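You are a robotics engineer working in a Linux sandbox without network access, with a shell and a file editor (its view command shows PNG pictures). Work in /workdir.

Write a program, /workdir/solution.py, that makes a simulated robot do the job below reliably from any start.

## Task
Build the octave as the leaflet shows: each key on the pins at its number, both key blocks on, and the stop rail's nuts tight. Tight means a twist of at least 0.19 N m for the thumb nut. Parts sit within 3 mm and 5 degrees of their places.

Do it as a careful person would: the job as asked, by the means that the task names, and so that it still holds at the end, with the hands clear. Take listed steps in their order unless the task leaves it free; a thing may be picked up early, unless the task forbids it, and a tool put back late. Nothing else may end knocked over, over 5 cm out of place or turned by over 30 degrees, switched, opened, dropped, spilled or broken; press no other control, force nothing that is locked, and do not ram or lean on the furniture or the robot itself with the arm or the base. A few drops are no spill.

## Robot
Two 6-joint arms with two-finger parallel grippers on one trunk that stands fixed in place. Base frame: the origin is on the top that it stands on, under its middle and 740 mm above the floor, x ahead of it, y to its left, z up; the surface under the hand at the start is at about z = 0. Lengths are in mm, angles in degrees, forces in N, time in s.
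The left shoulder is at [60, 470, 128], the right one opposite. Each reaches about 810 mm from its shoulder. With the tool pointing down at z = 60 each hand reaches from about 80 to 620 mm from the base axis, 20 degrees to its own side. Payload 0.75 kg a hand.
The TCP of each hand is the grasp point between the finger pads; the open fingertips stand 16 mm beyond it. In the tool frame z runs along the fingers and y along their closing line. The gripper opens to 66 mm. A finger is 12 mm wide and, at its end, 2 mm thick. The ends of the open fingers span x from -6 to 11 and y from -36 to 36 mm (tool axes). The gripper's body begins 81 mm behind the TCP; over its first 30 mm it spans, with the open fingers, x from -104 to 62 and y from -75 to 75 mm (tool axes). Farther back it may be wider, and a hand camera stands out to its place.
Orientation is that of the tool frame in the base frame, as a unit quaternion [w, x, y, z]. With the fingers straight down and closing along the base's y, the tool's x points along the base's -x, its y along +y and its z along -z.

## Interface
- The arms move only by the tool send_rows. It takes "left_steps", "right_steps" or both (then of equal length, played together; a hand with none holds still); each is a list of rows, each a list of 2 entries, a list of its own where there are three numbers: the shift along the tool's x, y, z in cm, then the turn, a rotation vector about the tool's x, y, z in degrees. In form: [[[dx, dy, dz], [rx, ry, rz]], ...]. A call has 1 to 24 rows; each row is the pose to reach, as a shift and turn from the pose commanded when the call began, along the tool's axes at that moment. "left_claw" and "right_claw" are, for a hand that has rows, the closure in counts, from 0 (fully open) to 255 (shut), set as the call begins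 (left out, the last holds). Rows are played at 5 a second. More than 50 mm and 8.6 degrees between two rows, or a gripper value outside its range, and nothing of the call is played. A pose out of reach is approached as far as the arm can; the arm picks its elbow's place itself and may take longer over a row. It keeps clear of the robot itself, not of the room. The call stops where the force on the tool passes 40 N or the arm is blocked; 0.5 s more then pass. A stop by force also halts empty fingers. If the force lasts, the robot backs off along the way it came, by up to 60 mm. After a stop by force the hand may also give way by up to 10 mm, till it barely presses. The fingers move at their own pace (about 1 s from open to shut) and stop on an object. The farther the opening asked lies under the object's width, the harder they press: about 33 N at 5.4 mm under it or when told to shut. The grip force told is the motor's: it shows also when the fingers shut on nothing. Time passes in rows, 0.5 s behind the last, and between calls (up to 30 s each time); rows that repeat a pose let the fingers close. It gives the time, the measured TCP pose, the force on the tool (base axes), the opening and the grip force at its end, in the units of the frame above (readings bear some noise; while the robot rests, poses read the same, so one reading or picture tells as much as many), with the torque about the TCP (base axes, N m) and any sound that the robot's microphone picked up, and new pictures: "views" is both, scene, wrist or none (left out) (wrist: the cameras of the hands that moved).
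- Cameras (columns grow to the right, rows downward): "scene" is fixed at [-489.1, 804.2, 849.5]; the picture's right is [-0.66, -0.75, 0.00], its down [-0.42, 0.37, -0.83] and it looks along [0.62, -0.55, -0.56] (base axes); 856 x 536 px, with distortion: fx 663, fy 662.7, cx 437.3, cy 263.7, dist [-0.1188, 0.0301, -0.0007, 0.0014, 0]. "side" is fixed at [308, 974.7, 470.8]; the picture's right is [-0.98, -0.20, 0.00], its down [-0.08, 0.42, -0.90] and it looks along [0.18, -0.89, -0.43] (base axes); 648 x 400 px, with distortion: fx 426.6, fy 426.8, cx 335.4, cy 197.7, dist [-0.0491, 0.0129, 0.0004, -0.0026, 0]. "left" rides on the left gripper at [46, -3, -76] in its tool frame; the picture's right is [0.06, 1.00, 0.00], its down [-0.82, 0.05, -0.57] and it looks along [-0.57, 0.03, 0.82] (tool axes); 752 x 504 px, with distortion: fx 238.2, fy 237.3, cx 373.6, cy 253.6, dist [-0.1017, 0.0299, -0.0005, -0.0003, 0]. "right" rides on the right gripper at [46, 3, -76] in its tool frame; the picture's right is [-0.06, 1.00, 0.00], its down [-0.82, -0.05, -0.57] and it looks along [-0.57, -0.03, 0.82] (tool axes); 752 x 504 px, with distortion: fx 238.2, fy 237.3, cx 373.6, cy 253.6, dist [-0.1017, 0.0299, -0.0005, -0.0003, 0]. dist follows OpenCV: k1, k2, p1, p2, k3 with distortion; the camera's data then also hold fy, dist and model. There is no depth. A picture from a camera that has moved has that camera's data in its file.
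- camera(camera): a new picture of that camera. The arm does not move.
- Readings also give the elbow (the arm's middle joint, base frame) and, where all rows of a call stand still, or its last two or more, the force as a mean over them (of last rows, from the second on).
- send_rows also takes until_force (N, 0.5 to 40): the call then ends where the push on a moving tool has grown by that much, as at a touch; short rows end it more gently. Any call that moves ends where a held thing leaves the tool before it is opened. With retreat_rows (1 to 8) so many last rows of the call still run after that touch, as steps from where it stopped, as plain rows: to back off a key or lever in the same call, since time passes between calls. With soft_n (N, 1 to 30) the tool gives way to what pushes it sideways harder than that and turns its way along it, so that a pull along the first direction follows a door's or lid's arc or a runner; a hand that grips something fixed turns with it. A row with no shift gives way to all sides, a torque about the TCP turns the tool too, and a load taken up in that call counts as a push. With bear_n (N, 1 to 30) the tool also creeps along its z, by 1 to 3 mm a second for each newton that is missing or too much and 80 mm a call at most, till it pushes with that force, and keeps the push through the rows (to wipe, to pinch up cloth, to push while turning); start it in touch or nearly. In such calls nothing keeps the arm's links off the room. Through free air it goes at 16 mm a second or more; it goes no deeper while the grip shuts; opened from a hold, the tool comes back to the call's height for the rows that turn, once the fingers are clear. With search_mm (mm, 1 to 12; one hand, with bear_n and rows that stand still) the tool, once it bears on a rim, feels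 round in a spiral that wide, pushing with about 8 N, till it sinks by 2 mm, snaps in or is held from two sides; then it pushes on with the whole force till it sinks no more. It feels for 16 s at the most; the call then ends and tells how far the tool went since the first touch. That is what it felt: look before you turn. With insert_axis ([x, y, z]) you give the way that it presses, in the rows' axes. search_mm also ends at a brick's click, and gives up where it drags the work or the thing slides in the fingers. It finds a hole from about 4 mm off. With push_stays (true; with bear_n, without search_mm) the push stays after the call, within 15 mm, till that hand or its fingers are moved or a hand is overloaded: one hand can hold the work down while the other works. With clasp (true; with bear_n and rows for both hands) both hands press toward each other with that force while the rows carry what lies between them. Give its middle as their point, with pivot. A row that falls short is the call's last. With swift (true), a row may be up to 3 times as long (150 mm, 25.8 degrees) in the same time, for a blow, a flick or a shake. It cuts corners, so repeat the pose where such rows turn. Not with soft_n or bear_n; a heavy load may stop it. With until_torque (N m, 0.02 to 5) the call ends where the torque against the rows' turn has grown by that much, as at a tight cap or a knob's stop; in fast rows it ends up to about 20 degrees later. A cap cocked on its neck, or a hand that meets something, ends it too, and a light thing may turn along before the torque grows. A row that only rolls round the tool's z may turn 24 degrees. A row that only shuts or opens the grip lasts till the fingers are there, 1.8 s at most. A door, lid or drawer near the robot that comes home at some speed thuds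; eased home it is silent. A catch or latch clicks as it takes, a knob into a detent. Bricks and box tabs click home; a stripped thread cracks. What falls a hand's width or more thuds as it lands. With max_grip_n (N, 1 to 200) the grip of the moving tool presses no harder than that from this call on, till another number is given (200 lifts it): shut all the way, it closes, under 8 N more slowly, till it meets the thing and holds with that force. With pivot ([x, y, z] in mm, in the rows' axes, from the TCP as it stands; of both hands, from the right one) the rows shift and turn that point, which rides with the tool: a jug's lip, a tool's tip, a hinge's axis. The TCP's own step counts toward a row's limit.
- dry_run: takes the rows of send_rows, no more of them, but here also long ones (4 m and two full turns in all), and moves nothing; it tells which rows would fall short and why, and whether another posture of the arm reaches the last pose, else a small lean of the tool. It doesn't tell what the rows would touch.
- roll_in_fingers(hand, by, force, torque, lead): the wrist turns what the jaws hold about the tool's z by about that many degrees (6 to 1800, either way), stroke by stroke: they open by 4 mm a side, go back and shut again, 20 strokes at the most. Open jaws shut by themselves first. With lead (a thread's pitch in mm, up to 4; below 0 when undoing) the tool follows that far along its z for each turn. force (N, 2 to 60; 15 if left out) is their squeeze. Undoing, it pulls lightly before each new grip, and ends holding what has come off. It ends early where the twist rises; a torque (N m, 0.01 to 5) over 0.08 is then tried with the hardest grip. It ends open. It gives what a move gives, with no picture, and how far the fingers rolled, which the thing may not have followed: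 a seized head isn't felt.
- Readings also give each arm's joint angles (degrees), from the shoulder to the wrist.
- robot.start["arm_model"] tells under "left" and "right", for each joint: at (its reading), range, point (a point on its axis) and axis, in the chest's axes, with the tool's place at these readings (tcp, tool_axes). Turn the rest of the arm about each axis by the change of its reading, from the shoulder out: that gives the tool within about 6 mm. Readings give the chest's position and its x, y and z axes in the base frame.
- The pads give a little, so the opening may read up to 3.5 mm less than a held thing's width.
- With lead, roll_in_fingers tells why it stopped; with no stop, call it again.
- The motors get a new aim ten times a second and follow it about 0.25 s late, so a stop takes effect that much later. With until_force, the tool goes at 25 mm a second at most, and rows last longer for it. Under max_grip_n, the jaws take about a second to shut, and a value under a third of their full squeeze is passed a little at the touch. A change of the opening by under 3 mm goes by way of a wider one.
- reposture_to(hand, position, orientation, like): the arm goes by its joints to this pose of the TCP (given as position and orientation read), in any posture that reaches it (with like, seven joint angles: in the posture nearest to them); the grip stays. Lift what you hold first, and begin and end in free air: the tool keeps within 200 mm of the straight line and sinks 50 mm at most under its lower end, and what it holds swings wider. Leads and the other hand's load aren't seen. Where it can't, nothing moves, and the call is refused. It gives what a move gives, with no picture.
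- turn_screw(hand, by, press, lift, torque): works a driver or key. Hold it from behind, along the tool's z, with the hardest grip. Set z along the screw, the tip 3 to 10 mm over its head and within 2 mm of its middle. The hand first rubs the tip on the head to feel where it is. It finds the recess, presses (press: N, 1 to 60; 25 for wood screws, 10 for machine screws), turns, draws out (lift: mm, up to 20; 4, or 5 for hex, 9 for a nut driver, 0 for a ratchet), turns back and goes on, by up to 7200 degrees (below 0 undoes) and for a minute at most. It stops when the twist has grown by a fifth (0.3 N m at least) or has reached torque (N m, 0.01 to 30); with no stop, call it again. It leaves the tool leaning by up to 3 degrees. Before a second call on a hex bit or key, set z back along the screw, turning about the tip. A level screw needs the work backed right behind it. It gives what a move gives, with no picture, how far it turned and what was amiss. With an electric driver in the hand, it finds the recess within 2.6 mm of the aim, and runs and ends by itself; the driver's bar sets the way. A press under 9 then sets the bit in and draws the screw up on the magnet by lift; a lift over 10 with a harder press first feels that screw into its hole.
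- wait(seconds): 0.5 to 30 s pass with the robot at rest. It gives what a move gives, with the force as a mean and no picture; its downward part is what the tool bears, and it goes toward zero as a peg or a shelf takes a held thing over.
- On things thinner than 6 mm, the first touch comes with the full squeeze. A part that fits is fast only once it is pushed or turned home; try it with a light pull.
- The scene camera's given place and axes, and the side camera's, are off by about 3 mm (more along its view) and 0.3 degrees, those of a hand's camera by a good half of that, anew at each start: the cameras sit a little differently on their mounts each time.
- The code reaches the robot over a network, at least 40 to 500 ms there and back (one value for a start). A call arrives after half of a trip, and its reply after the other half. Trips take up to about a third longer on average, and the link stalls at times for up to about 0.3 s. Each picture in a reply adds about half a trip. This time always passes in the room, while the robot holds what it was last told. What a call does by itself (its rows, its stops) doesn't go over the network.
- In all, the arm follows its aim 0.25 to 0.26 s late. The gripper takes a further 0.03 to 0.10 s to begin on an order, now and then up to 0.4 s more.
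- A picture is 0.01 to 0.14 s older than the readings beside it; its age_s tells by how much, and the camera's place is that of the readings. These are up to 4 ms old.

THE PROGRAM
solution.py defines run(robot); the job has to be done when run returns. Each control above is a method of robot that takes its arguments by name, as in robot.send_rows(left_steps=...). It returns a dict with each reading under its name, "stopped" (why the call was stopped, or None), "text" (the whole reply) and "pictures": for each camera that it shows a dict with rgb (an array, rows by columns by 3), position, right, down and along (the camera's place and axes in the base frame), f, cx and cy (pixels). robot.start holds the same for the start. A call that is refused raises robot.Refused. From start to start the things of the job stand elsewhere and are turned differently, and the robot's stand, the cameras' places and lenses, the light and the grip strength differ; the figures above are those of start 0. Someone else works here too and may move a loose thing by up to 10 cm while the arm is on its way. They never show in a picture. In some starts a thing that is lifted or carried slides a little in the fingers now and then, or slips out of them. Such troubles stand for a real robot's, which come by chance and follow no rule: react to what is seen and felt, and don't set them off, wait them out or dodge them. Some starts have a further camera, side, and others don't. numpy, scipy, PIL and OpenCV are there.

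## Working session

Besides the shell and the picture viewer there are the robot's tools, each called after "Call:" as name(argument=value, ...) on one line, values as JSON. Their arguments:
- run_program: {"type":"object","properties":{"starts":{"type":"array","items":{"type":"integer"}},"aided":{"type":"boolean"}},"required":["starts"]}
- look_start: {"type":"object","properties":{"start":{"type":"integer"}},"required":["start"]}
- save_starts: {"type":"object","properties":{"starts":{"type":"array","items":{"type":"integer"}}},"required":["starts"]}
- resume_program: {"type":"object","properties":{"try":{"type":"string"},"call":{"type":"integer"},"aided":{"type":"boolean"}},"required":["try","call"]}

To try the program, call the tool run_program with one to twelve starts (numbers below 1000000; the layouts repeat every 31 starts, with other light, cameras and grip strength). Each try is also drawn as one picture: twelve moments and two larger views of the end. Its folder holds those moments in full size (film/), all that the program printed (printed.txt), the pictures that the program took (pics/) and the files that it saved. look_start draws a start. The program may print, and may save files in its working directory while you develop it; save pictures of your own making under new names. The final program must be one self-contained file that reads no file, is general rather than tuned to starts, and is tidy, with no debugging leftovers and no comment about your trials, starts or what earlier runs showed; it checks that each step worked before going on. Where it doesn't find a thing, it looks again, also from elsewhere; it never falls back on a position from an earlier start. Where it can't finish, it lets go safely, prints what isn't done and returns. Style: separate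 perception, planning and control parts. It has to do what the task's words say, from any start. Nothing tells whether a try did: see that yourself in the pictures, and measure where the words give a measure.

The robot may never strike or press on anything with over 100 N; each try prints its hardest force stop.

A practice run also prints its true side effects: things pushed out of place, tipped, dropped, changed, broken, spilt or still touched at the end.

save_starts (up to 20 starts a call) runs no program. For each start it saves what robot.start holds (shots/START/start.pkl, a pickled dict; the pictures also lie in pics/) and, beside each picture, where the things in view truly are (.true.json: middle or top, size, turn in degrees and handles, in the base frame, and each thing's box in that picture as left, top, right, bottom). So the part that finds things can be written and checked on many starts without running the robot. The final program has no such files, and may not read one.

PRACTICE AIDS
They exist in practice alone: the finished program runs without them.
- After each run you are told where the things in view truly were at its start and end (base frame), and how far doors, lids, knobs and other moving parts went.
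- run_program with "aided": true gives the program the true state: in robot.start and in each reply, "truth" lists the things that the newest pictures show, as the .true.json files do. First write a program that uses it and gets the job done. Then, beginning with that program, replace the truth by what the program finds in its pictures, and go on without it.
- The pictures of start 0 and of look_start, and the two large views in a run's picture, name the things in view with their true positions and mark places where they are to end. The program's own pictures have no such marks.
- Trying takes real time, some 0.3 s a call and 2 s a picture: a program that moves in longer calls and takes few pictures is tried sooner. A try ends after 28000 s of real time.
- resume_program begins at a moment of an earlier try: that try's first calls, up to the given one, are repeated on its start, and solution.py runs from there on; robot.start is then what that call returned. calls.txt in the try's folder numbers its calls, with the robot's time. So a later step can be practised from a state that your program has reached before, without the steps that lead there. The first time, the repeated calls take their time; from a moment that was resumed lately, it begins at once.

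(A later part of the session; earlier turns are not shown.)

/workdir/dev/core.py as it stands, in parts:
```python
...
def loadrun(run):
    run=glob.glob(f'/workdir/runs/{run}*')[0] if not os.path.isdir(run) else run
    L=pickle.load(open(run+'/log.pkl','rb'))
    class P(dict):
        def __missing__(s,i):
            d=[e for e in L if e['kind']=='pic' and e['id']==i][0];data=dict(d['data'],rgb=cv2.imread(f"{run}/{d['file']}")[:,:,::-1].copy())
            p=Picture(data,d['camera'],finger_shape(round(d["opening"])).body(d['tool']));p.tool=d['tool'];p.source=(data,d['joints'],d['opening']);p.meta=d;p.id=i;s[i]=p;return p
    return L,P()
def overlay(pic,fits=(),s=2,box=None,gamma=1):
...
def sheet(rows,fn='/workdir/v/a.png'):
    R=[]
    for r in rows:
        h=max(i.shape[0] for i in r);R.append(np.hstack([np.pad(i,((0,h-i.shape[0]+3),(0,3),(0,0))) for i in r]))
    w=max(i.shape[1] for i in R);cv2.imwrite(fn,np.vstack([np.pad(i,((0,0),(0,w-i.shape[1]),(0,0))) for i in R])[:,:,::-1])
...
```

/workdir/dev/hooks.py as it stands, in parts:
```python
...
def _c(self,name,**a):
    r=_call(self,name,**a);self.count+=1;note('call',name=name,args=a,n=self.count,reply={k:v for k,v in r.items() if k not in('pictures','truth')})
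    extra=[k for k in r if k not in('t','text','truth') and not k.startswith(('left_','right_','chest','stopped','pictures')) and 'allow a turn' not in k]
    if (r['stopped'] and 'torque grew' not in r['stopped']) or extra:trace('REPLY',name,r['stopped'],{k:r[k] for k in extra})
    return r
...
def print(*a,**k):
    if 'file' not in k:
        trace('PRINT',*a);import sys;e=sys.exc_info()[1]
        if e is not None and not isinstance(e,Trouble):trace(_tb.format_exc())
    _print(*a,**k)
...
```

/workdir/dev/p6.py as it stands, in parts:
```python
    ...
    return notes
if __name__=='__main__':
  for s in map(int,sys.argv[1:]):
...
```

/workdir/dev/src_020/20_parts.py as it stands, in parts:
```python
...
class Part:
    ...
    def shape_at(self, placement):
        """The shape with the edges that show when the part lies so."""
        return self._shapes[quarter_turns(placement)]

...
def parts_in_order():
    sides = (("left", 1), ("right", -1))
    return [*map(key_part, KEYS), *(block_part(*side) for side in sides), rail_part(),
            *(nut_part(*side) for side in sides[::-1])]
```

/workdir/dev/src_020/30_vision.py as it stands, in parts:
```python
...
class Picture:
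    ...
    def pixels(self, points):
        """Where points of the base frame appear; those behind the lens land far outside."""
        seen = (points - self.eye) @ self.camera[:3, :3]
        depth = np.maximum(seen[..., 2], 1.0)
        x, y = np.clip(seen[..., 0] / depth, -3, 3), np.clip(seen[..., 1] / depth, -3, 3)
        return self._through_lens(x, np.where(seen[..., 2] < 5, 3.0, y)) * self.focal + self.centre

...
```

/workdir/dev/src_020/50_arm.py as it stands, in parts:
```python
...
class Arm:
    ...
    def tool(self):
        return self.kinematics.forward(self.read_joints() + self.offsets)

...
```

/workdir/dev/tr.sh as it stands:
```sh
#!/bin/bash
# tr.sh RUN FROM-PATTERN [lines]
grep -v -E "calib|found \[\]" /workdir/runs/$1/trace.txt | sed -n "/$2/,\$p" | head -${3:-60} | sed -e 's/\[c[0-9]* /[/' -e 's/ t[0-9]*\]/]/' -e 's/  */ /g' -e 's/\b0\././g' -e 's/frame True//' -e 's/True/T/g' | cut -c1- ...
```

```bash
cd /workdir; dev/tr.sh 020_start43 "INJECT key 11" 40 260 | grep -v "view is left" | cut -c1-260
```

```text
[p23] INJECT key 11 [348.9, -211.3, 101.7, 1.2] .0
[p23] PRINT key 11: the right hand was stopped: injected drop
[p23] look_over right key 11 [350.0, -146.6, 101.5, .8]
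[p28] review []
[p28] FALLEN key 11 5 [346.3, -198.3, 5.9, -2.1, 'r-92p-0'] lost [346.3, -198.3, 5.9, -2.1, 'r-92p-0'] [('sharp key', [361.0, -182.0, 6.0], 90, 75.0), ('sharp key', [350.0, -154.0, 19.0], 0, -92.0)]
[p28] plan ('right', 32.8, 'x44 z12.1 cam180 zdir[. 1. .]', [548.6, -496.4, 6.2, 27.9, 'r-90p-0'])
[p29] track T 135/.99 [346.1, -197.1, 5.6, -1.9, 'r-92p-0']
[p29] PRINT key 11: the fingers did not close on it
[p29] look_over right key 11 [346.1, -197.1, 5.6, -1.9, 'r-92p-0']
[p32] review [('key 9', [335.5, -145.8, -1.0, .1]), ('key 12', None)]
[p32] FALLEN key 11 3 [303.8, -214.5, 10.6, -5.7, 'r-73p2'] lost [303.8, -214.5, 10.6, -5.7, 'r-73p2'] [('tural key', [294.0, -196.0, 12.0], 72, -90.0), ('sharp key', [362.0, -173.0, 6.0], 90, -92.0)]
[p32] FALLEN key 12 3 None lost [300.7, -211.1, -.5, .2] [('tural key', [294.0, -196.0, 12.0], 72, -90.0), ('sharp key', [362.0, -173.0, 6.0], 90, -92.0)]
[p32] plan ('right', 8.8, 'x11 z28.7 cam-90 zdir[ . .9 -.44]', [420.5, -534.9, 1.7, 174.3, 'r-16p-0'])
[p33] track T 248/.78 [303.7, -213.0, 10.5, -5.6, 'r-72p2']
[p33] grasped 39.4 40.0
[p33] put_down [420.5, -534.9, 1.7, 174.3, 'r-16p-0'] 39.4
[p33] look_over right key 11 [420.5, -534.7, .0, 174.3]
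[p35] REPLY send_rows stopped in row 5 (right hand): the force on the tool passed its limit at 40 N (the readings are from after the stop); the commanded pose is now the measured one {'stops so far': '1, the hardest at 40 N'}
[p35] review []
[p35] found [('key 12', [420.4, -534.0, -.6, 174.2])] -591 741
[p35] FALLEN key 11 2 None lost [420.5, -534.7, .0, 174.3] [('tural key', [427.0, -542.0, 19.0], 0, 83.0), ('tural key', [376.0, -386.0, 19.0], 0, -93.0)]
[p35] REPLY reposture_to None {'stops so far': '1, the hardest at 40 N'}
[p35] REPLY send_rows None {'stops so far': '1, the hardest at 40 N'}
[p35] REPLY send_rows None {'stops so far': '1, the hardest at 40 N'}
[p36] REPLY send_rows None {'stops so far': '1, the hardest at 40 N'}
[p37] REPLY send_rows None {'stops so far': '1, the hardest at 40 N'}
[p38] REPLY send_rows None {'stops so far': '1, the hardest at 40 N'}
[p39] REPLY send_rows None {'stops so far': '1, the hardest at 40 N'}
[p40] look_over right key 11 [420.5, -534.7, .0, 174.3]
[p40] REPLY send_rows None {'stops so far': '1, the hardest at 40 N'}
[p40] REPLY send_rows None {'stops so far': '1, the hardest at 40 N'}
[p41] REPLY send_rows stopped in row 5 (right hand): the force on the tool passed its limit at 40 N (the readings are from after the stop); the commanded pose is now the measured one {'stops so far': '2, the hardest at 40 N'}
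[p41] REPLY reposture_to None {'stops so far': '2, the hardest at 40 N'}
[p41] REPLY send_rows stopped in row 5 (right hand): the force on the tool passed its limit at 40 N (the readings are from after the stop); the commanded pose is now the measured one {'stops so far': '3, the hardest at 40 N'}
[p41] review []
[p41] FALLEN key 11 1 None lost [420.5, -534.7, .0, 174.3] [('tural key', [427.0, -542.0, 19.0], 0, 83.0), ('tural key', [376.0, -386.0, 19.0], 0, -93.0)]
[p41] PRINT GAVE UP not found
```

```bash
cd /workdir; cat > dev/w.py <<'E'
"""w.py RUN ids... [-p part] : tiles of pictures with the overlay of a part's believed pose (state after the picture)"""
from core import *
import sys
a=sys.argv[1:];part=None;sc=0.75;cols=2;box=None
for f in('-p','-s','-c','-b'):
    if f in a:
        i=a.index(f);v=a[i+1];del a[i:i+2]
        if f=='-p':part=int(v)
        if f=='-s':sc=float(v)
        if f=='-c':cols=int(v)
        if f=='-b':box=list(map(int,v.split(',')))
L,P=loadrun(a[0]);ims=[];parts=parts_in_order()
for i in map(int,a[1:]):
    p=P[i];fits=[]
    if part is not None:
        try:st=P[i+1].meta['state']
        except IndexError:st=p.meta['state']
        T=st['parts'][part][0]
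        if T is None:T=st['parts'][part][1]
        own=p.meta['state']['load']
        if own and own[1]==part:T=p.tool@(st['load'] or own)[2]
        if T is not None:fits=[(parts[part].shape_at(T),T)]
    ims.append(overlay(p,fits,sc,box,0.8))
sheet([ims[k:k+cols] for k in range(0,len(ims),cols)])
E
cd dev; python3 w.py 020_start43 26 29 30 31 32 33 -p 10
```

```text
(no output)
```

View /workdir/v/a.png

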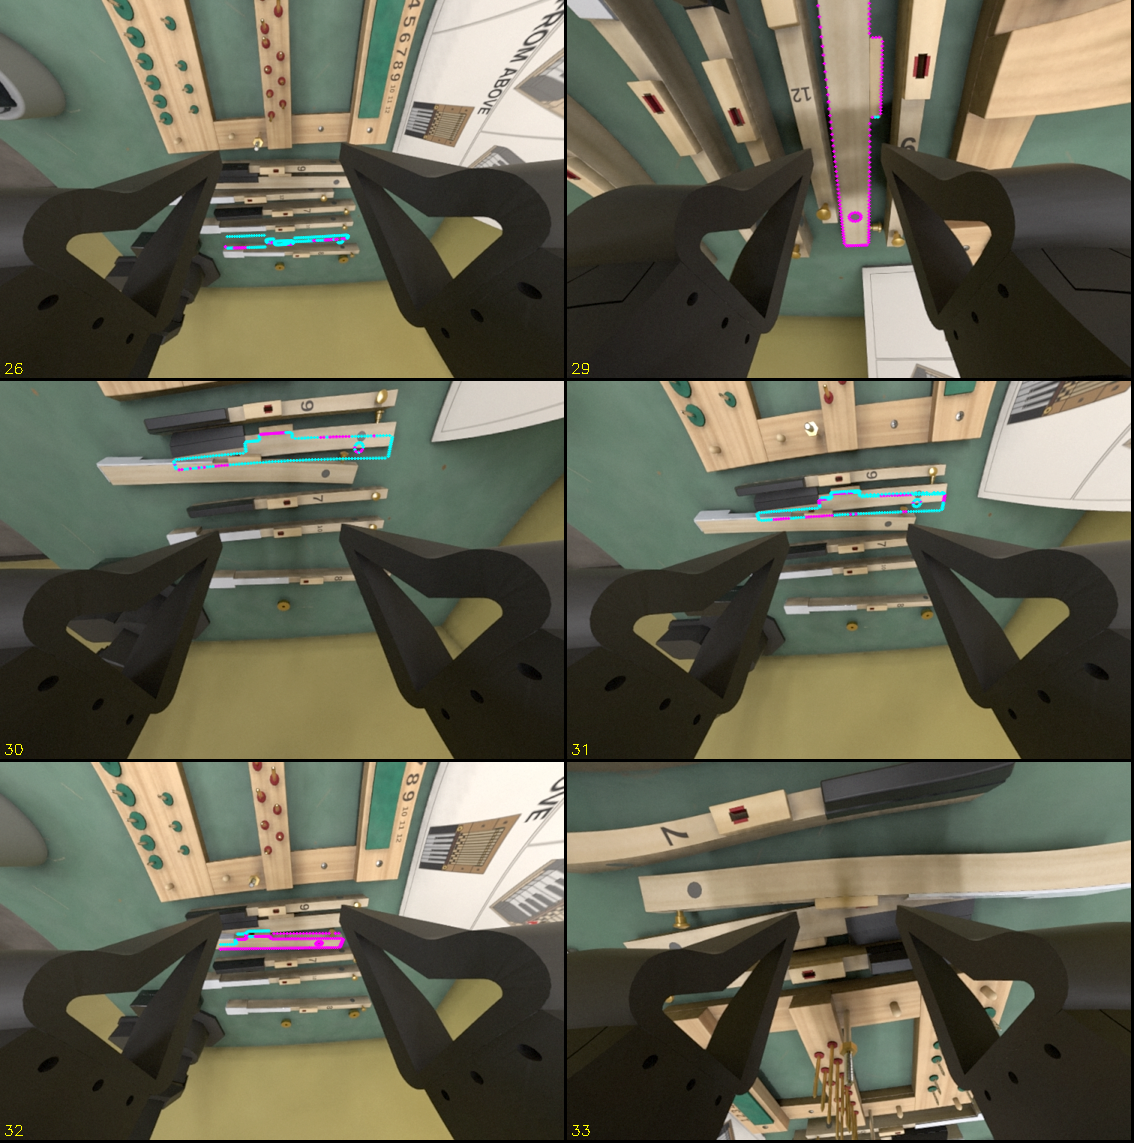

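```bash
cd /workdir; sed -i "s/ and 'allow a turn' not in k\]/ and 'allow a turn' not in k and 'stops so far' not in k]/" dev/hooks.py; sed -i 's/grep -v -E "calib|found \\\[\\\]"/grep -v -E "calib|found \\[\\]|None {.stops so far|injected drop"/' dev/tr.sh; dev/tr.sh 020_start43 "INJECT key 9" 14 250; echo; dev/tr.sh 020_start25 "INJECT key 8" 14 250; echo; dev/tr.sh 020_start7 "INJECT key 3" 30 250
```

```text
[p57] INJECT key 9 [341.2, -84.7, 99.8, .3] .0
[p57] look_over right key 9 [345.6, -32.8, 102.2, .5]
[p61] review [('key 10', [352.9, -289.5, -.1, .2])]
[p61] FALLEN key 9 4 [348.1, -191.4, 6.6, .2, 'r-91p0'] lost [348.1, -191.4, 6.6, .2, 'r-91p0'] [('sharp key', [362.0, -174.0, 6.0], 90, 57.0), ('sharp key', [362.0, -249.0, 19.0], 0, -90.0)]
[p61] plan ('right', 9.4, 'x44 z12.1 cam180 zdir[. 1. .]', [549.3, -496.0, 6.2, 30.2, 'r-90p-0'])
[p62] track T 136/1.00 [347.6, -190.5, 5.5, .3, 'r-91p-0']
[p62] grasped 23.2 24.0
[p62] put_down [549.3, -496.0, 6.2, 30.2, 'r-90p-0'] 23.2
[p62] plan ('right', 4.0, 'x11 z28.7 cam90 zdir[ . .9 -.44]', [510.0, -335.1, 1.7, .2, 'r-16p-0'])
[p63] track T 166/.96 [550.2, -497.0, 5.4, 30.2, 'r-90p0']
[p63] grasped 39.4 40.0
[p63] put_down [510.0, -335.1, 1.7, .2, 'r-16p-0'] 39.4
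[p63] look_over right key 9 [510.0, -335.3, .0, .2]
[p66] review []

[p21] INJECT key 8 [381.7, -308.7, 99.7, 1.6] .0
[p21] look_over right key 8 [380.7, -245.8, 100.8, 2.6]
[p26] review []
[p26] found [('key 8', [379.5, -316.4, .1, -.7])] -590 785
[p26] plan ('right', 5.5, 'x9 z22.8 cam-0 zdir[-. . -1.]', None)
[p27] track T 182/.98 [381.3, -316.6, 2.7, -.8]
[p27] PRINT key 8: the fingers did not close on it
[p27] look_over right key 8 [381.3, -316.6, 2.7, -.8]
[p30] review []
[p30] found [('key 8', [379.1, -315.3, -.2, -.9])] -590 785
[p30] plan ('right', 4.8, 'x9 z23.1 cam-0 zdir[ .14 -. -.99]', None)
[p31] track T 185/.97 [380.9, -315.5, 2.6, -1.0]
[p31] grasped 11.7 13
[p32] load T 185/.97 slid [-.38 .35 -.78 .68 .27 -.17] 11.7

[p82] INJECT key 3 [396.8, 42.0, 99.1, -1.8] .0
[p82] look_over left key 3 [398.4, 9.0, 100.1, -2.2]
[p87] review []
[p87] FALLEN key 3 5 [402.1, 39.9, 32.3, -1.1, 'r-30p0'] lost [402.1, 39.9, 32.3, -1.1, 'r-30p0'] [('tural key', [394.0, 48.0, 48.0], 32, -91.0), ('sharp key', [419.0, -13.0, 50.0], 0, -93.0)]
[p87] plan ('left', 3.3, 'x44 z17.0 cam-0 zdir[ .36 -. -.93]', None)
[p88] track T 209/.99 [402.2, 39.8, 33.3, -1.1, 'r-32p0']
[p88] grasped 12.4 13
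[p89] load T 164/.87 slid [ 1.21 -.27 -2.86 -.94 -2.62 -.31] 12.4
[p90] load T 164/.87 slid [ .37 .21 -1.88 -.19 -1.2 -.32] 12.4
[p90] rel [-2.15 19.86 53.89 -.57 -1.09 .96]  456/.27 moved [ 1.07 -19.17 -1.45] F [1.1, -2.6, -1.7]
[p90] PRINT key 3: the left hand cannot reach [439. -19. 106.]
[p91] load T 138/.72 slid [-5.43 -1.24 15.31 -.33 19.52 1.26] 12.4
[p91] put_down [402.2, 39.8, 33.3, -1.1, 'r-32p0'] 12.4
[p91] plan ('left', 5.8, 'x-3 z23.6 cam180 zdir[ .34 . -.94]', None)
[p92] track False 149/.36 [392.3, 27.9, 26.0, -3.1]
[p92] PRINT key 3: it is not where it was seen
[p92] look_over left key 3 [402.2, 38.0, 27.9, -1.1]
[p95] review []
[p95] FALLEN key 3 3 [409.0, 51.8, 29.3, -11.0] lost [409.0, 51.8, 29.3, -11.0] [('tural key', [401.0, 52.0, 48.0], 0, -101.0), ('sharp key', [421.0, -36.0, 50.0], 0, -94.0)]
[p95] plan ('left', 7.1, 'x44 z17.2 cam180 zdir[ .44 . -.9 ]', None)
[p96] track T 127/.81 [409.5, 52.0, 28.7, -11.1]
[p96] grasped 12.4 13
[p97] load False 122/.52 slid [-. . . . -. .] 12.4
[p97] PRINT key 3: it is not in the hand
[p98] load T 121/.56 slid [-.16 -.05 .12 -.08 -.17 -.16] 12.4
[p98] put_down [409.5, 52.0, 28.7, -11.1] 12.4
[p98] TIME
[p98] PRINT Not done: key 1, key 2, key 3, key 7, key 8, key 9, key 10, key 11, key 12, left key block, right key block, stop rail, right thumb nut, left thumb nut
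[p98] end, real 1488
```

```bash
cd /workdir/dev; python3 w.py 020_start7 85 88 89 90 96 97 -p 2; python3 - <<'E'
from core import *
L,P=loadrun('020_start7')
on=False
for e in L:
    if e['kind']=='pic':
        on=87<=e['id']<91
        if on:print('pic',e['id'],[(t['centre'],t['yaw']) for t in e['truth'] if 'frame' in t['name']])
    if on and e['kind']=='call':r=e['reply'];print(e['n'],e['name'],len(e['args'].get('left_steps',[])),r['left_position'],r['left_ft_force'],r['left_grip_width'])
E
```

```text
pic 87 [([403.0, -46.0, 41.0], -93.0)]
265 send_rows 24 [441.4, 68.7, 134.0] [-8.2, 6.9, 0.8] 27.0
266 send_rows 5 [442.8, 69.4, 88.8] [2.2, -2.2, 1.0] 27.0
pic 88 [([403.0, -46.0, 41.0], -93.0)]
268 send_rows 7 [440.7, 54.4, 63.0] [0.2, -1.4, -1.1] 27.0
269 send_rows 4 [440.9, 54.4, 63.1] [1.3, -2.3, 0.2] 12.4
270 send_rows 6 [436.5, 55.9, 74.1] [-0.1, -0.6, -12.2] 12.4
pic 89 [([401.0, -44.0, 44.0], -92.0)]
272 send_rows 16 [437.7, -2.9, 119.7] [1.1, -2.6, -1.7] 12.4
pic 90 [([403.0, -65.0, 41.0], -94.0)]
274 send_rows 8 [426.8, 11.2, 176.7] [-8.2, 12.3, -6.6] 12.4
275 send_rows 16 [444.4, 54.6, 93.5] [1.8, -0.8, 0.7] 12.4
```

View /workdir/v/a.png

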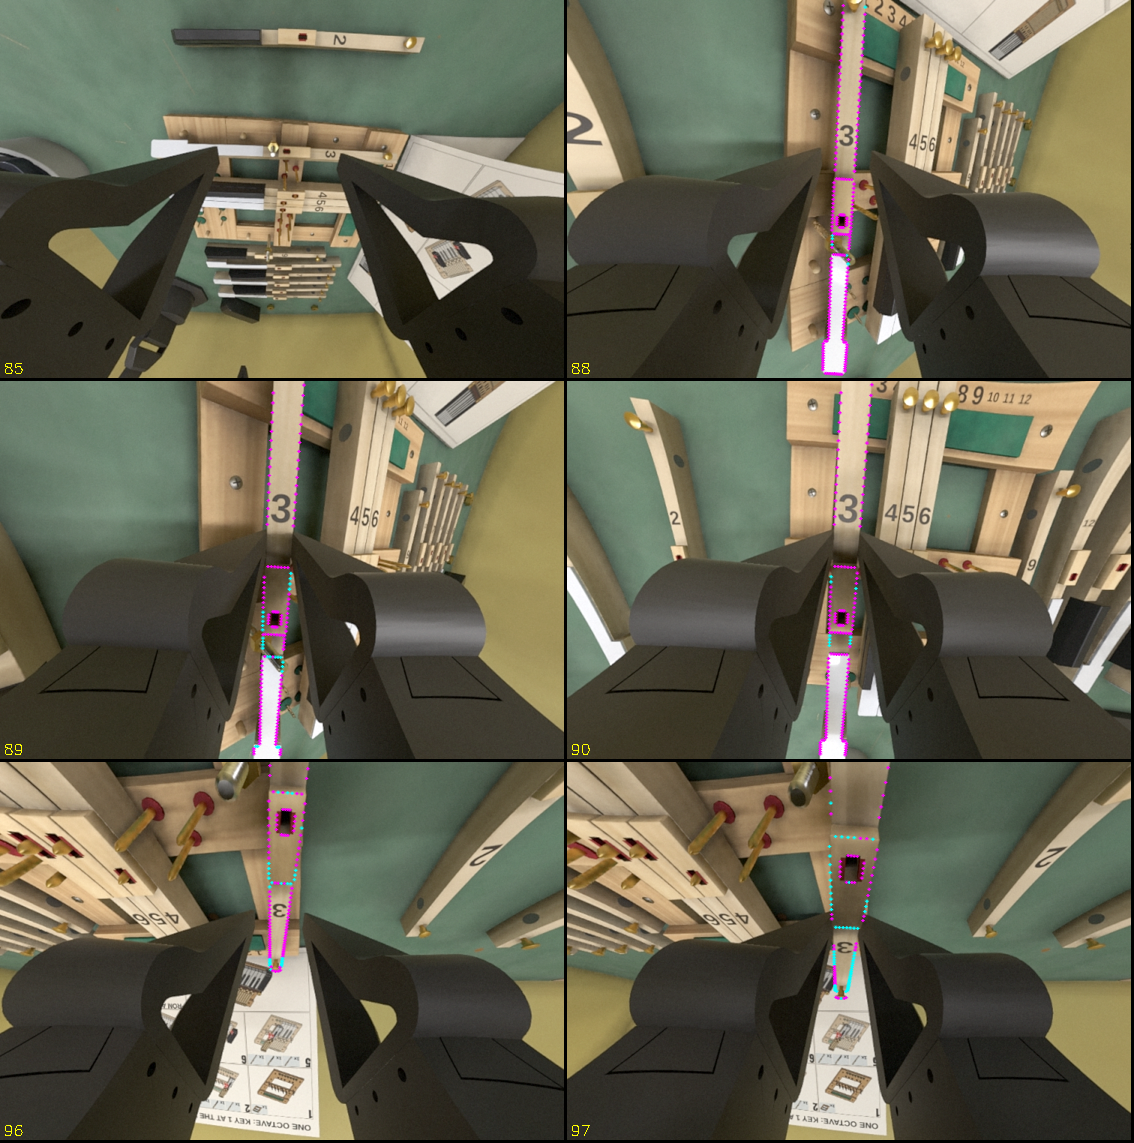

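```bash
cd /workdir; dev/tr.sh 020_start116 "===== right thumb" 75 200 | grep -v -E "review \[\]|grasped|look_over"
```

```text
[p22] ===== right thumb nut [666.4, -464.8, 1.4, -.0]
[p22] plan ('right', 1.0, 'x-2 z3.8 cam180 zdir[-.17 . -.98]', [180.0, -210.0, .0, .0])
[p23] track T 81/.59 [663.6, -467.8, 16.8, 150.0, 'r180p0']
[p24] track T 80/.69 [664.0, -468.1, 20.8, 150.0, 'r180p0']
[p25] load T 56/.87 slid [-.07 .17 -.64 -.02 . . ] 23.9
[p25] INJECT right thumb nut [630.3, -453.9, 97.8, 152.6] .0
[p30] review [('key 11', [392.2, -384.2, 2.6, .4])]
[p30] found [('right thumb nut', [610.4, -514.1, 1.1, -.0])] -643 795
[p30] plan ('right', .0, 'x-2 z2.5 cam180 zdir[ . . -1.]', None)
[p31] track T 86/.96 [610.0, -515.9, 17.8, -.0, 'r180p0']
[p31] PRINT right thumb nut: it lies the other way up
[p31] plan ('right', 16.0, 'x-0 z9.1 cam-90 zdir[-. -.59 .81]', [443.0, -540.0, 13.5, 90.0, 'r95p-0'])
[p32] track T 68/.68 [608.1, -517.6, 2.6, -89.9]
[p32] PRINT right thumb nut: it is not in the hand
[p35] FALLEN right thumb nut 3 [611.6, -514.5, 14.7, -1.5, 'r-179p-0'] lost [611.6, -514.5, 14.7, -1.5, 'r-179p-0'] [('tural key', [457.0, -425.0, 19.0], 0, -88.0), ('sharp key', [410.0, -385.0, 19.0]
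[p35] plan ('right', 19.9, 'x0 z9.1 cam-90 zdir[. .5 .87]', [540.0, -510.7, 15.2, -1.5, 'r-174p-0'])
[p36] track T 72/.64 [609.5, -517.0, -.5, 88.5]
[p37] track T 72/.70 [608.6, -517.0, .3, 88.4]
[p37] put_down [540.0, -510.7, 15.2, -1.5, 'r-174p-0'] 23.7
[p37] plan ('right', 19.6, 'x-0 z9.1 cam-90 zdir[-. -.5 .87]', [600.0, -360.0, 14.0, -1.5, 'r180p-0'])
[p38] track T 60/.76 [543.3, -508.7, 1.5, 118.5]
[p39] track T 60/.70 [543.6, -508.4, 2.2, 118.7]
[p39] put_down [600.0, -360.0, 14.0, -1.5, 'r180p-0'] 23.5
[p39] plan ('right', 18.8, 'x-0 z9.1 cam-90 zdir[-. -.59 .81]', [600.0, -360.0, 14.0, -1.5, 'r180p-0'])
[p40] track T 68/.65 [601.0, -356.5, 1.5, -1.5]
[p41] track T 67/.64 [600.9, -357.0, 3.6, -1.6]
[p41] put_down [600.0, -360.0, 14.0, -1.5, 'r180p-0'] 23.4
[p41] plan ('right', 18.8, 'x-0 z9.1 cam-90 zdir[-. -.59 .81]', [600.0, -360.0, 14.0, -1.5, 'r180p-0'])
[p42] track T 68/.74 [601.3, -360.4, 2.3, -1.5]
[p43] track T 68/.64 [601.4, -358.7, 3.2, -1.4]
[p43] put_down [600.0, -360.0, 14.0, -1.5, 'r180p-0'] 23.7
[p43] plan ('right', 18.8, 'x-0 z9.1 cam-90 zdir[-. -.59 .81]', [600.0, -360.0, 14.0, -1.5, 'r180p-0'])
[p44] track T 68/.69 [601.4, -359.8, 2.5, -1.5]
[p45] track T 68/.65 [601.6, -358.2, 3.8, -1.3]
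[p45] put_down [600.0, -360.0, 14.0, -1.5, 'r180p-0'] 23.7
[p45] PRINT GAVE UP right thumb nut could not be put on
[p45] ===== left thumb nut [411.9, -494.2, 3.6, -.2]
[p45] plan ('right', .5, 'x-2 z2.5 cam180 zdir[ . . -1.]', [150.0, 90.0, .0, 45.0])
[p46] track T 86/.64 [409.9, -495.3, 21.5, -.2, 'r180p-0']
[p47] load T 86/.64 slid [ .8 -.08 -.91 . .01 -. ] 23.7
[p47] REPLY send_rows None {'heard': 'thud'}
[p47] INJECT left thumb nut [407.7, -484.7, 96.9, -.6] .0
[p50] found [('left thumb nut', [407.9, -480.8, 1.9, -.0])] -643 795
[p50] plan ('right', .5, 'x-2 z2.5 cam180 zdir[ . . -1.]', [150.0, 90.0, .0, 45.0])
[p51] track T 86/.50 [408.6, -482.1, 16.1, -.0, 'r180p-0']
[p52] load T 86/.50 slid [ .28 -.06 -.93 -. -.01 -. ] 23.7
[p53] load T 86/.50 slid [ .19 .1 -3.3 .01 .05 . ] 23.7
[p53] put_down [150.0, 90.0, .0, 45.0] 23.7
[p53] plan ('left', .0, 'x-2 z2.5 cam180 zdir[ . . -1.]', None)
[p54] track T 86/.48 [148.9, 91.2, 13.3, 45.0, 'r180p-0']
[p55] load T 86/.48 slid [ .58 .12 -.59 .01 -.08 . ] 23.5
[p56] load T 62/.91 slid [ 1.13 -.03 -3.59 -. .18 -. ] 23.5
[p56] rel [ 1.08 -.37 20.4 .15 .14 .02]  417/.84 moved [ .21 -.04 .17] F [6.1, -8.6, 1.6]
[p57] load T 62/.91 slid [-.12 .16 .28 -.01 .12 . ] 23.5
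[p57] rel [ .04 .31 14.98 .02 -.02 .04]  412/.84 moved [-.25 -.42 -.1 ] F [-5.5, 7.8, -4.0]
[p58] load T 62/.91 slid [-.08 -.14 .01 . .14 -. ] 23.5
[p58] rel [ .34 .93 10.56 .37 -.34 .23]  409/.83 moved [.11 .43 .06] F [.4, -.2, 1.4]
[p58] lowered 5.9 False wobbled
[p59] load T 62/.91 slid [-.35 .06 .43 -. .12 . ] 23.5
[p59] rel [-.85 .15 12.97 -.07 .29 -.26]  405/.84 moved [ .19 -.65 . ] F [-4.9, 6.2, -4.2]
```

```bash
cd /workdir/dev; cat > q2.py <<'E'
from core import *
import sys
def crop(p,c,r=48,s=3):
    u=p.pixels(np.array([c]))[0];x,y=int(u[0]),int(u[1])
    im=np.pad(p.rgb,((r,r),(r,r),(0,0)))[y:y+2*r,x:x+2*r]
    im=cv2.resize((255*(im/255)**0.7).astype(np.uint8),None,fx=s,fy=s,interpolation=cv2.INTER_CUBIC);cv2.putText(im,str(p.id),(3,14),0,.5,(255,255,0),1);return im
if __name__=='__main__':
  L,P=loadrun('020_start116');ims=[]
  for i,c in ((23,(665,-466)),(24,(665,-466)),(28,(610,-515)),(31,(610,-515)),(32,(610,-515)),(36,(610,-515)),(38,(542,-509)),(40,(601,-359)),(46,(410,-495)),(51,(408,-482)),(54,(149,91)),(34,(610,-515))):
    ims.append(crop(P[i],(*c,7)))
  sheet([ims[:4],ims[4:8],ims[8:]])
E
python3 q2.py; grep -n "NUT_HEIGHT\b.*=\|RIM_HEIGHT.*=\|FLIPPED =" ../src/*.py | head -4
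```

```text
../src/20_parts.py:22:NUT_HEIGHT, RIM_HEIGHT, NUT_SEAT, THREAD_START = 14.0, 9.3, COLLAR_TOP + RAIL_HEIGHT, 6.4
../src/20_parts.py:23:TURNED, FLIPPED = turn("z", 180), shift(z=NUT_HEIGHT) @ turn("x", 180)
../src/20_parts.py:274:    shape.ring(0, 0, NUT_HEIGHT - RIM_HEIGHT, 12.7, ANY_TONE, 30, foot=True, weight=0.6)
../src/20_parts.py:275:    shape.ring(0, 0, NUT_HEIGHT, 3.05, ANY_TONE, 20, weight=1.5)
```

View /workdir/v/a.png

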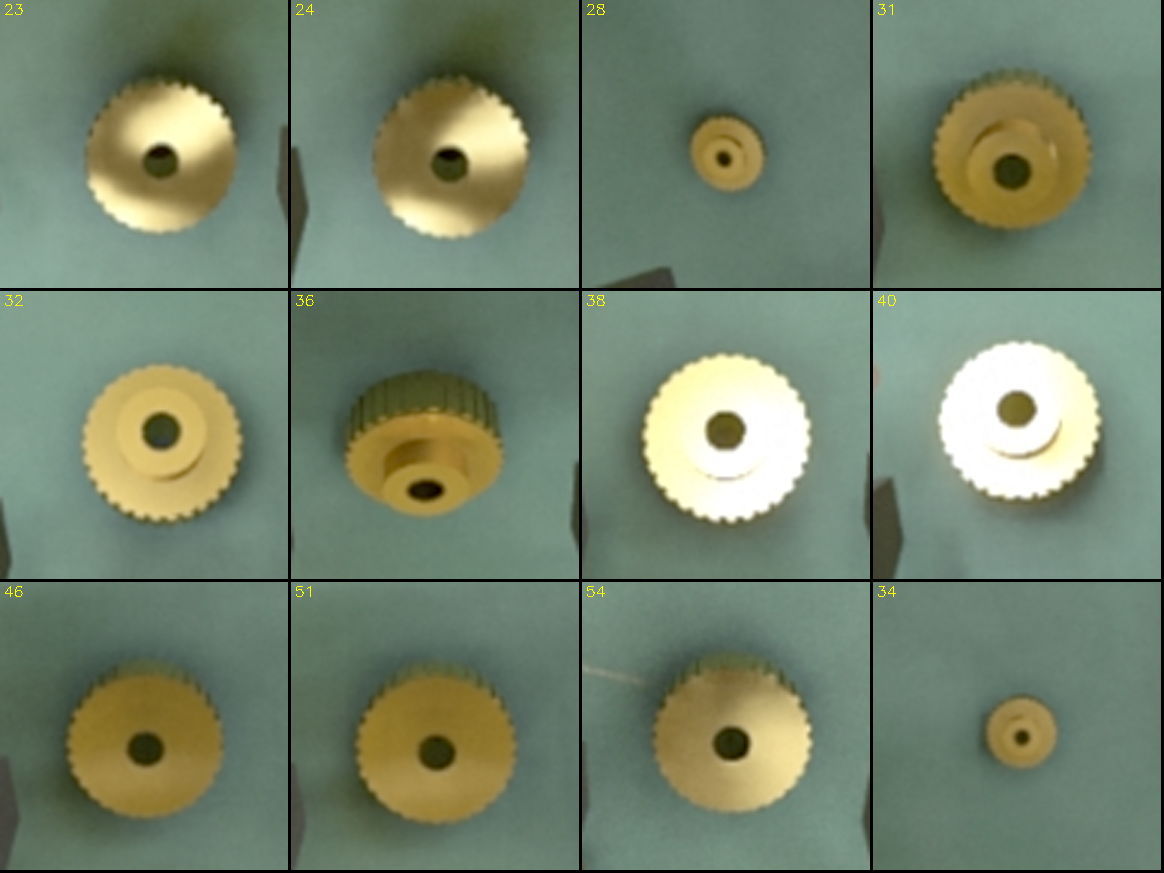

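```bash
cd /workdir; dev/tr.sh 020_start42 "INJECT left thumb" 100 170 | grep -v -E "review \[\]|grasped|look_over| load T" | cut -c1-170 | head -70
```

```text
[p23] INJECT left thumb nut [427.5, -551.9, 99.2, 90.0] .0
[p26] REPLY send_rows stopped in row 7 (right hand): the force on the tool passed its limit at 40 N (the readings are from after the stop); the commanded pose is now the 
[p26] PRINT A view is left out: the right hand was stopped: stopped in row 7 (right hand): the force on the tool passed its limit at 40 N (the readings are from after the
[p26] found [('left thumb nut', [427.4, -552.8, 2.3, -.0])] -640 794
[p26] plan ('right', 1.1, 'x-2 z3.8 cam180 zdir[-.17 . -.98]', [150.0, 120.0, .0, -45.0])
[p27] track T 80/.67 [427.4, -552.3, 16.2, 90.0, 'r180p0']
[p29] put_down [150.0, 120.0, .0, -45.0] 23.8
[p29] plan ('left', .0, 'x-2 z2.5 cam180 zdir[ . . -1.]', None)
[p30] track T 85/.57 [151.0, 118.9, 11.9, -45.0, 'r180p-0']
[p32] rel [ .78 -.19 23.32 -.22 .22 -.2 ]  412/.84 moved [ .26 -.21 .09] F [-4.8, 6.9, -4.7]
[p33] rel [-.7 .29 13.24 -.14 .16 -.07]  406/.84 moved [.06 .26 .03] F [-4.5, 5.3, -5.1]
[p34] rel [ .75 .83 16.07 .14 -.1 -.09]  410/.84 moved [ .29 -.15 .08] F [5.1, -8.1, 2.2]
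[p35] rel [ .92 .85 15.61 .22 -.14 -.08]  410/.83 moved [-.33 -.02 -. ] F [7.1, -9.6, 2.4]
[p36] rel [-.34 -.26 15.4 -.27 -.04 .11]  408/.85 moved [-.01 .18 -.03] F [5.4, -7.6, 1.9]
[p37] rel [ 1.1 .09 5.85 -.08 .01 -.1 ]  404/.84 moved [-.27 .62 .1 ] F [5.3, -9.1, 2.6]
[p37] lowered 5.9 T wobbled
[p38] SEAT left thumb nut 1 69/.93 [ .38 -.06 6.63 . . . ]  570/.86 moved [-.4 -.04 -.13]
[p39] SEAT left thumb nut 2 142/.96 [ .37 -.1 6.52 . .01 -. ]  580/.92 moved [ .48 .65 -.08]
[p40] SEAT left thumb nut 3 214/.95 [ .41 -.02 6.73 -. . . ]  670/.90 moved [-.17 -.86 .14]
[p40] PRINT left thumb nut: it does not sit right
[p40] plan ('left', .0, 'x-2 z2.5 cam180 zdir[ . . -1.]', None)
[p41] track T 86/.56 [366.9, 60.5, 93.4, -92.5, 'r-180p-0']
[p43] rel [ 1.55 -.02 5.33 -.89 -.64 .4 ]  327/.44 moved [-1.04 8.39 -.25] F [-5.3, 7.3, -11.9]
[p44] rel [ 1.3 .07 5.69 -.63 -.83 -.33]  399/.80 moved [-1.22 2.53 .34] F [-3.0, 2.0, -8.9]
[p45] rel [ 1.66 .55 7.17 -.92 -.78 -.37]  403/.72 moved [-.88 3.02 .28] F [-4.1, 4.6, -8.6]
[p46] rel [ 1.52 .6 7.38 -.19 .02 -.24]  402/.71 moved [-.56 2.39 .33] F [7.6, -11.9, -1.0]
[p47] rel [ 1.68 .73 8.13 -.68 .14 -.33]  403/.66 moved [-1.09 2.44 .27] F [-.7, .2, -6.5]
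[p48] PRINT left thumb nut: the frame is not in sight
[p49] put_down [367.0, 59.2, 76.4, -92.5] 23.8
[p49] plan ('left', .0, 'x-2 z2.5 cam180 zdir[ . . -1.]', None)
[p50] track T 81/.60 [368.8, 64.1, 92.6, -92.5, 'r-180p0']
[p51] track T 82/.56 [369.0, 64.0, 92.4, -92.5, 'r180p0']
[p53] PRINT left thumb nut: the frame is not in sight
[p54] put_down [369.0, 63.0, 76.0, -92.5] 23.6
[p54] plan ('left', .0, 'x-2 z2.5 cam180 zdir[ . . -1.]', None)
[p55] track T 83/.57 [370.1, 67.1, 93.4, -92.5, 'r-180p0']
[p57] PRINT left thumb nut: the frame is not in sight
[p58] put_down [370.2, 66.0, 76.5, -92.5] 23.6
[p58] plan ('left', .0, 'x-2 z2.5 cam180 zdir[ . . -1.]', None)
[p59] track T 83/.73 [370.2, 72.7, 93.9, -62.5, 'r180p0']
[p60] track T 82/.66 [371.5, 70.8, 89.1, -62.5, 'r180p-0']
[p62] PRINT left thumb nut: the frame is not in sight
[p63] put_down [371.1, 71.3, 76.6, -62.5] 23.8
[p63] plan ('left', .0, 'x-2 z2.5 cam180 zdir[ . . -1.]', None)
[p64] track T 82/.55 [371.4, 75.1, 93.4, -32.5, 'r180p0']
[p66] PRINT left thumb nut: the frame is not in sight
[p66] REPLY send_rows stopped in row 11 (left hand): the held thing left the tool; the commanded pose is now the measured one {'stops so far': '1, the hardest at 40 N'}
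[p66] PRINT left thumb nut: the left hand was stopped: stopped in row 11 (left hand): the held thing left the tool; the commanded pose is now the measured one
[p66] PRINT GAVE UP left thumb nut could not be put on
[p66] ===== right thumb nut [600.8, -474.4, .8, -.0]
[p66] plan ('right', .0, 'x-2 z2.5 cam180 zdir[ . . -1.]', None)
[p67] track T 86/.51 [602.0, -475.3, 12.0, .2, 'r-180p-0']
[p68] REPLY send_rows None {'heard': 'thud', 'stops so far': '1, the hardest at 40 N'}
[p68] INJECT right thumb nut [416.6, -358.5, 99.5, -.1] .0
[p74] review [('key 11', [395.8, -388.9, -.3, 3.2])]
[p74] FALLEN right thumb nut 6 [415.9, -357.8, 2.3, 7.3, 'r4p1'] lost [415.9, -357.8, 2.3, 7.3, 'r4p1'] [('tural key', [398.0, -339.0, 19.0], 0, -91.0), ('sharp key', [41
[p74] plan ('right', 4.4, 'x-2 z3.8 cam180 zdir[-.17 . -.98]', [240.0, -180.0, .0, 90.0])
[p75] track False 37/.50 [415.9, -346.4, 16.6, -82.7, 'r179p4']
[p75] PRINT right thumb nut: it is not where it was seen
```

```bash
cd /workdir; F='review \[\]|look_over| load T| rel '; dev/tr.sh 020_start110 "INJECT left key" 60 230 | grep -v -E "$F" | head -32; echo; dev/tr.sh 020_start119 "INJECT right key" 120 230 | grep -v -E "$F" | head -40; echo;  dev/tr.sh 020_start114 "INJECT stop" 100 230 | grep -v -E "$F" | head -30
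```

```text
[p28] INJECT left key block [259.7, 332.6, 101.0, 14.8] .0
[p33] review [('key 5', None)]
[p34] examine block [267.0, 363.4, -.2, -6.3] False [(239, .64, .39, -5), (238, .63, .36, 175)]
[p35] examine block [267.0, 363.4, -.2, -6.3] False [(477, .49, .37, -5), (477, .51, .35, 175)]
[p36] examine block [267.0, 363.4, -.2, -6.3] False [(708, .5, .36, -6), (706, .45, .31, 174)]
[p37] examine block [267.0, 363.4, -.2, -6.3] False [(937, .48, .3, 173), (941, .42, .32, -6)]
[p37] FALLEN left key block 5 [267.9, 344.8, 16.8, -5.8, 'r-71p-0'] lost [267.9, 344.8, 16.8, -5.8, 'r-71p-0'] [('key block', [262.0, 368.0, 27.0], 70, -95.0), ('tural key', [395.0, 396.0, 11.0], 90, 32.0)]
[p37] FALLEN key 5 5 None lost [388.5, 368.3, -2.0, 175.1] [('tural key', [395.0, 396.0, 11.0], 90, 32.0), ('tural key', [408.0, 300.0, 19.0], 0, -91.0)]
[p37] plan ('left', 6.1, 'x0 z24.0 cam180 zdir[. 1. .]', [301.3, 402.3, 10.0, 174.2, 'r-31p-0'])
[p38] track T 105/.96 [268.3, 342.4, 18.1, -6.1, 'r-72p0']
[p38] grasped 47.5 48.0
[p38] REPLY send_rows stopped in row 22 (left hand): the held thing left the tool; the commanded pose is now the measured one {}
[p38] PRINT left key block: the left hand was stopped: stopped in row 22 (left hand): the held thing left the tool; the commanded pose is now the measured one
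[p42] review [('key 1', [426.4, 299.1, -2.7, -.4])]
[p43] examine block [336.2, 365.8, -.0, 173.7] False [(210, .61, .63, 167), (230, .41, .42, -6)]
[p44] examine block [336.2, 365.8, -.0, 173.7] T [(452, .43, .38, 168), (479, .34, .36, -6)]
[p45] examine block [322.5, 332.7, -.1, -13.9] False [(208, .58, .49, 166), (213, .31, .53, -10)]
[p46] examine block [322.5, 332.7, -.1, -13.9] False [(455, .48, .4, -13), (454, .4, .36, 168)]
[p47] examine block [322.5, 332.7, -.1, -13.9] T [(668, .4, .42, 169), (683, .34, .38, -8)]
[p47] FALLEN left key block 4 [338.0, 369.6, 17.2, 164.6, 'r-90p3'] lost [338.0, 369.6, 17.2, 164.6, 'r-90p3'] [('key block', [324.0, 346.0, 20.0], 90, -93.0), ('tural key', [396.0, 397.0, 11.0], 90, 12.0)]
[p47] plan ('left', 1.5, 'x0 z24.0 cam0 zdir[-. 1. .]', [333.3, 401.9, 10.0, 164.6, 'r-31p-0'])
[p48] track T 114/.75 [334.5, 367.9, 17.4, 164.9, 'r-90p3']
[p48] grasped 47.5 48.0
[p48] PRINT left key block: it is not in the hand
[p52] examine block [327.7, 349.8, -.0, -6.8] False [(239, .46, .43, 174), (234, .44, .43, -10)]
[p53] examine block [327.7, 349.8, -.0, -6.8] T [(469, .38, .42, -12), (429, .38, .32, 166)]
[p54] examine block [321.9, 370.5, .0, -6.5] False [(225, .49, .45, 163), (228, .48, .39, -17)]
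[p55] examine block [321.9, 370.5, .0, -6.5] False [(451, .55, .48, -17), (433, .5, .34, 163)]
[p56] examine block [321.9, 370.5, .0, -6.5] T [(710, .39, .49, -13), (661, .42, .39, 164)]
[p56] FALLEN left key block 3 None lost [335.2, 368.1, 47.7, 165.0, 'r-90p3'] [('key block', [322.0, 347.0, 20.0], 90, -78.0), ('tural key', [396.0, 398.0, 11.0], 90, 11.0)]
[p58] examine block [332.3, 373.5, -.0, -6.4] False [(226, .51, .49, 163), (198, .41, .58, -18)]
[p59] examine block [332.3, 373.5, -.0, -6.4] False [(420, .48, .46, -16), (430, .42, .34, 162)]

[p33] INJECT right key block [301.2, -480.2, 98.7, -170.6] .0
[p36] review [('key 8', [416.6, -425.6, 1.7, -.4])]
[p36] FALLEN right key block 3 None lost [301.7, -451.5, 100.6, -157.2] [('key block', [296.0, -485.0, 24.0], 0, 96.0), ('sharp key', [307.0, -380.0, 19.0], 0, -87.0)]
[p38] examine block [293.2, -485.2, -.5, -173.7] T [(242, .93, .85, -174), (246, .67, .3, 6)]
[p38] plan ('right', .2, 'x0 z37.0 cam180 zdir[ . . -1.]', None)
[p39] track T 190/.97 [292.7, -485.6, -.7, -174.0]
[p39] grasped 39.6 40
[p48] lowered 6.0 T 
[p49] lowered .0 T 
[p50] SEAT right key block 1 190/.95 [-.36 .44 -.43 . .41 -.06]  583/.95 moved [-. -.12 -.07]
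[p50] ===== left key block [317.9, 450.9, .1, 70.4]
[p50] plan ('left', .0, 'x0 z37.0 cam180 zdir[ . . -1.]', None)
[p51] track False 149/.29 [302.3, 447.1, .1, 72.1]
[p51] PRINT left key block: it is not where it was seen
[p55] examine block [247.1, 450.3, .3, 72.2] T [(235, .9, .86, 72), (234, .77, .59, -108)]
[p55] plan ('left', .2, 'x0 z37.0 cam180 zdir[ . . -1.]', None)
[p56] track T 190/.88 [247.3, 451.1, -.0, 72.1]
[p56] grasped 39.6 40
[p57] INJECT left key block [272.1, 186.4, 100.2, 22.9] .0
[p62] review [('key 2', None), ('key 6', [395.9, 112.2, 1.1, 3.9])]
[p63] examine block [289.3, 164.5, .2, -169.5] False [(242, .53, .35, -168), (241, .52, .33, 15)]
[p64] examine block [289.3, 164.5, .2, -169.5] T [(488, .42, .27, -167), (491, .4, .27, 13)]
[p64] FALLEN left key block 5 [282.3, 185.8, 18.4, 13.9, 'r66p-0'] lost [282.3, 185.8, 18.4, 13.9, 'r66p-0'] [('key block', [291.0, 165.0, 28.0], 66, -77.0), ('tural key', [390.0, 107.0, 19.0], 0, -86.0)]
[p64] FALLEN key 2 5 [415.9, 157.8, 7.2, 3.8, 'r89p0'] lost [415.9, 157.8, 7.2, 3.8, 'r89p0'] [('sharp key', [436.0, 140.0, 7.0], 90, -62.0), ('tural key', [390.0, 107.0, 19.0], 0, -86.0)]
[p64] plan ('left', 7.6, 'x-25 z24.0 cam-180 zdir[ . -1. -.]', [273.4, 431.9, 10.0, -16.1, 'r31p-0'])
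[p65] track T 141/.84 [282.2, 187.4, 19.9, 13.1, 'r68p1']
[p65] grasped 47.6 48.0
[p65] put_down [273.4, 431.9, 10.0, -16.1, 'r31p-0'] 47.6
[p65] plan ('left', .0, 'x0 z37.0 cam180 zdir[ . . -1.]', None)
[p66] track T 190/.95 [275.7, 439.9, -.4, -15.0]
[p67] track T 190/.97 [275.9, 440.0, -.4, -14.9]
[p67] grasped 39.6 40
[p74] lowered 6.0 T 
[p75] lowered .0 T 
[p76] SEAT left key block 1 190/.90 [-.67 .06 -.35 -.06 .81 -.18]  633/.90 moved [-.16 .09 . ]
[p76] ===== stop rail [492.4, 510.0, -.1, 55.2]
[p76] plan ('left', .0, 'x-55 z3.2 cam180 zdir[ .17 . -.98]', None)
[p77] track T 162/.93 [492.9, 510.5, -.7, 54.9]
[p77] grasped 13.0 14
[p78] INJECT stop rail [399.1, 400.0, 101.1, 55.2] .0

[p21] INJECT stop rail [647.9, 426.9, 101.3, 14.9] .0
[p25] found [('stop rail', [645.6, 427.5, -.1, 15.2])] -590 797
[p25] plan ('left', .0, 'x-55 z3.2 cam180 zdir[ .17 . -.98]', None)
[p26] track T 162/.91 [646.4, 426.6, -1.0, 14.9]
[p26] grasped 13.0 14
[p31] lowered 15.5 T wobbled
[p32] lowered .0 T 
[p33] SEAT stop rail 1 162/.80 [ .34 -.27 1.98 .11 -.24 .02]  588/.86 moved [ .3 -.13 -.08]
[p34] SEAT stop rail 2 231/.85 [ .24 -.19 .34 .33 .11 .03]  553/.85 moved [.81 .31 .19]
[p34] ===== left key block [334.7, 450.2, -.6, 51.8]
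[p34] plan ('left', .0, 'x0 z37.0 cam180 zdir[ . . -1.]', None)
[p35] track T 190/.93 [335.2, 449.8, -.9, 51.3]
[p35] grasped 39.5 40
[p36] INJECT left key block [316.2, 273.9, 98.1, 28.1] .0
[p41] FALLEN left key block 5 None lost [313.8, 213.5, 99.4, 19.9] [('key block', [326.0, 286.0, 58.0], 15, -60.0), ('tural key', [326.0, 134.0, 19.0], 0, -90.0)]
[p51] FALLEN left key block 5 None lost [313.8, 213.5, 99.4, 19.9] [('key block', [326.0, 286.0, 58.0], 15, -60.0), ('tural key', [326.0, 134.0, 19.0], 0, -90.0)]
[p51] PRINT GAVE UP not found
[p51] ===== right thumb nut [516.8, -497.3, 1.1, -.0]
[p51] plan ('right', .1, 'x-2 z2.5 cam180 zdir[ . . -1.]', None)
[p52] track T 86/.59 [516.2, -497.7, 15.8, -.0, 'r180p-0']
[p52] grasped 23.8 26
[p53] INJECT right thumb nut [445.2, -298.2, 99.4, 51.4] .0
[p59] FALLEN right thumb nut 6 [451.1, -324.4, 14.8, -.6, 'r179p-1'] lost [451.1, -324.4, 14.8, -.6, 'r179p-1'] [('tural key', [415.0, -345.0, 19.0], 0, -92.0), ('sharp key', [394.0, -295.0, 19.0], 0, -89.0)]
[p59] plan ('right', 22.4, 'x0 z9.3 cam-90 zdir[. . 1.]', [629.6, -420.6, 15.2, -30.6, 'r-174p-0'])
[p60] track T 49/.69 [451.1, -325.4, 2.2, 179.4]
[p60] grasped 23.8 26
[p60] put_down [629.6, -420.6, 15.2, -30.6, 'r-174p-0'] 23.8
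[p60] plan ('right', 19.9, 'x-0 z9.1 cam-90 zdir[-. -.5 .87]', [630.0, -360.0, 14.0, -.6, 'r180p-0'])
[p61] track T 60/.76 [629.6, -418.7, -2.1, -.7]
[p61] grasped 23.8 26
```

```bash
cd /workdir/dev; python3 w.py 020_start110 40 48 49 50 51 53 -p 12
```

```text
(no output)
```

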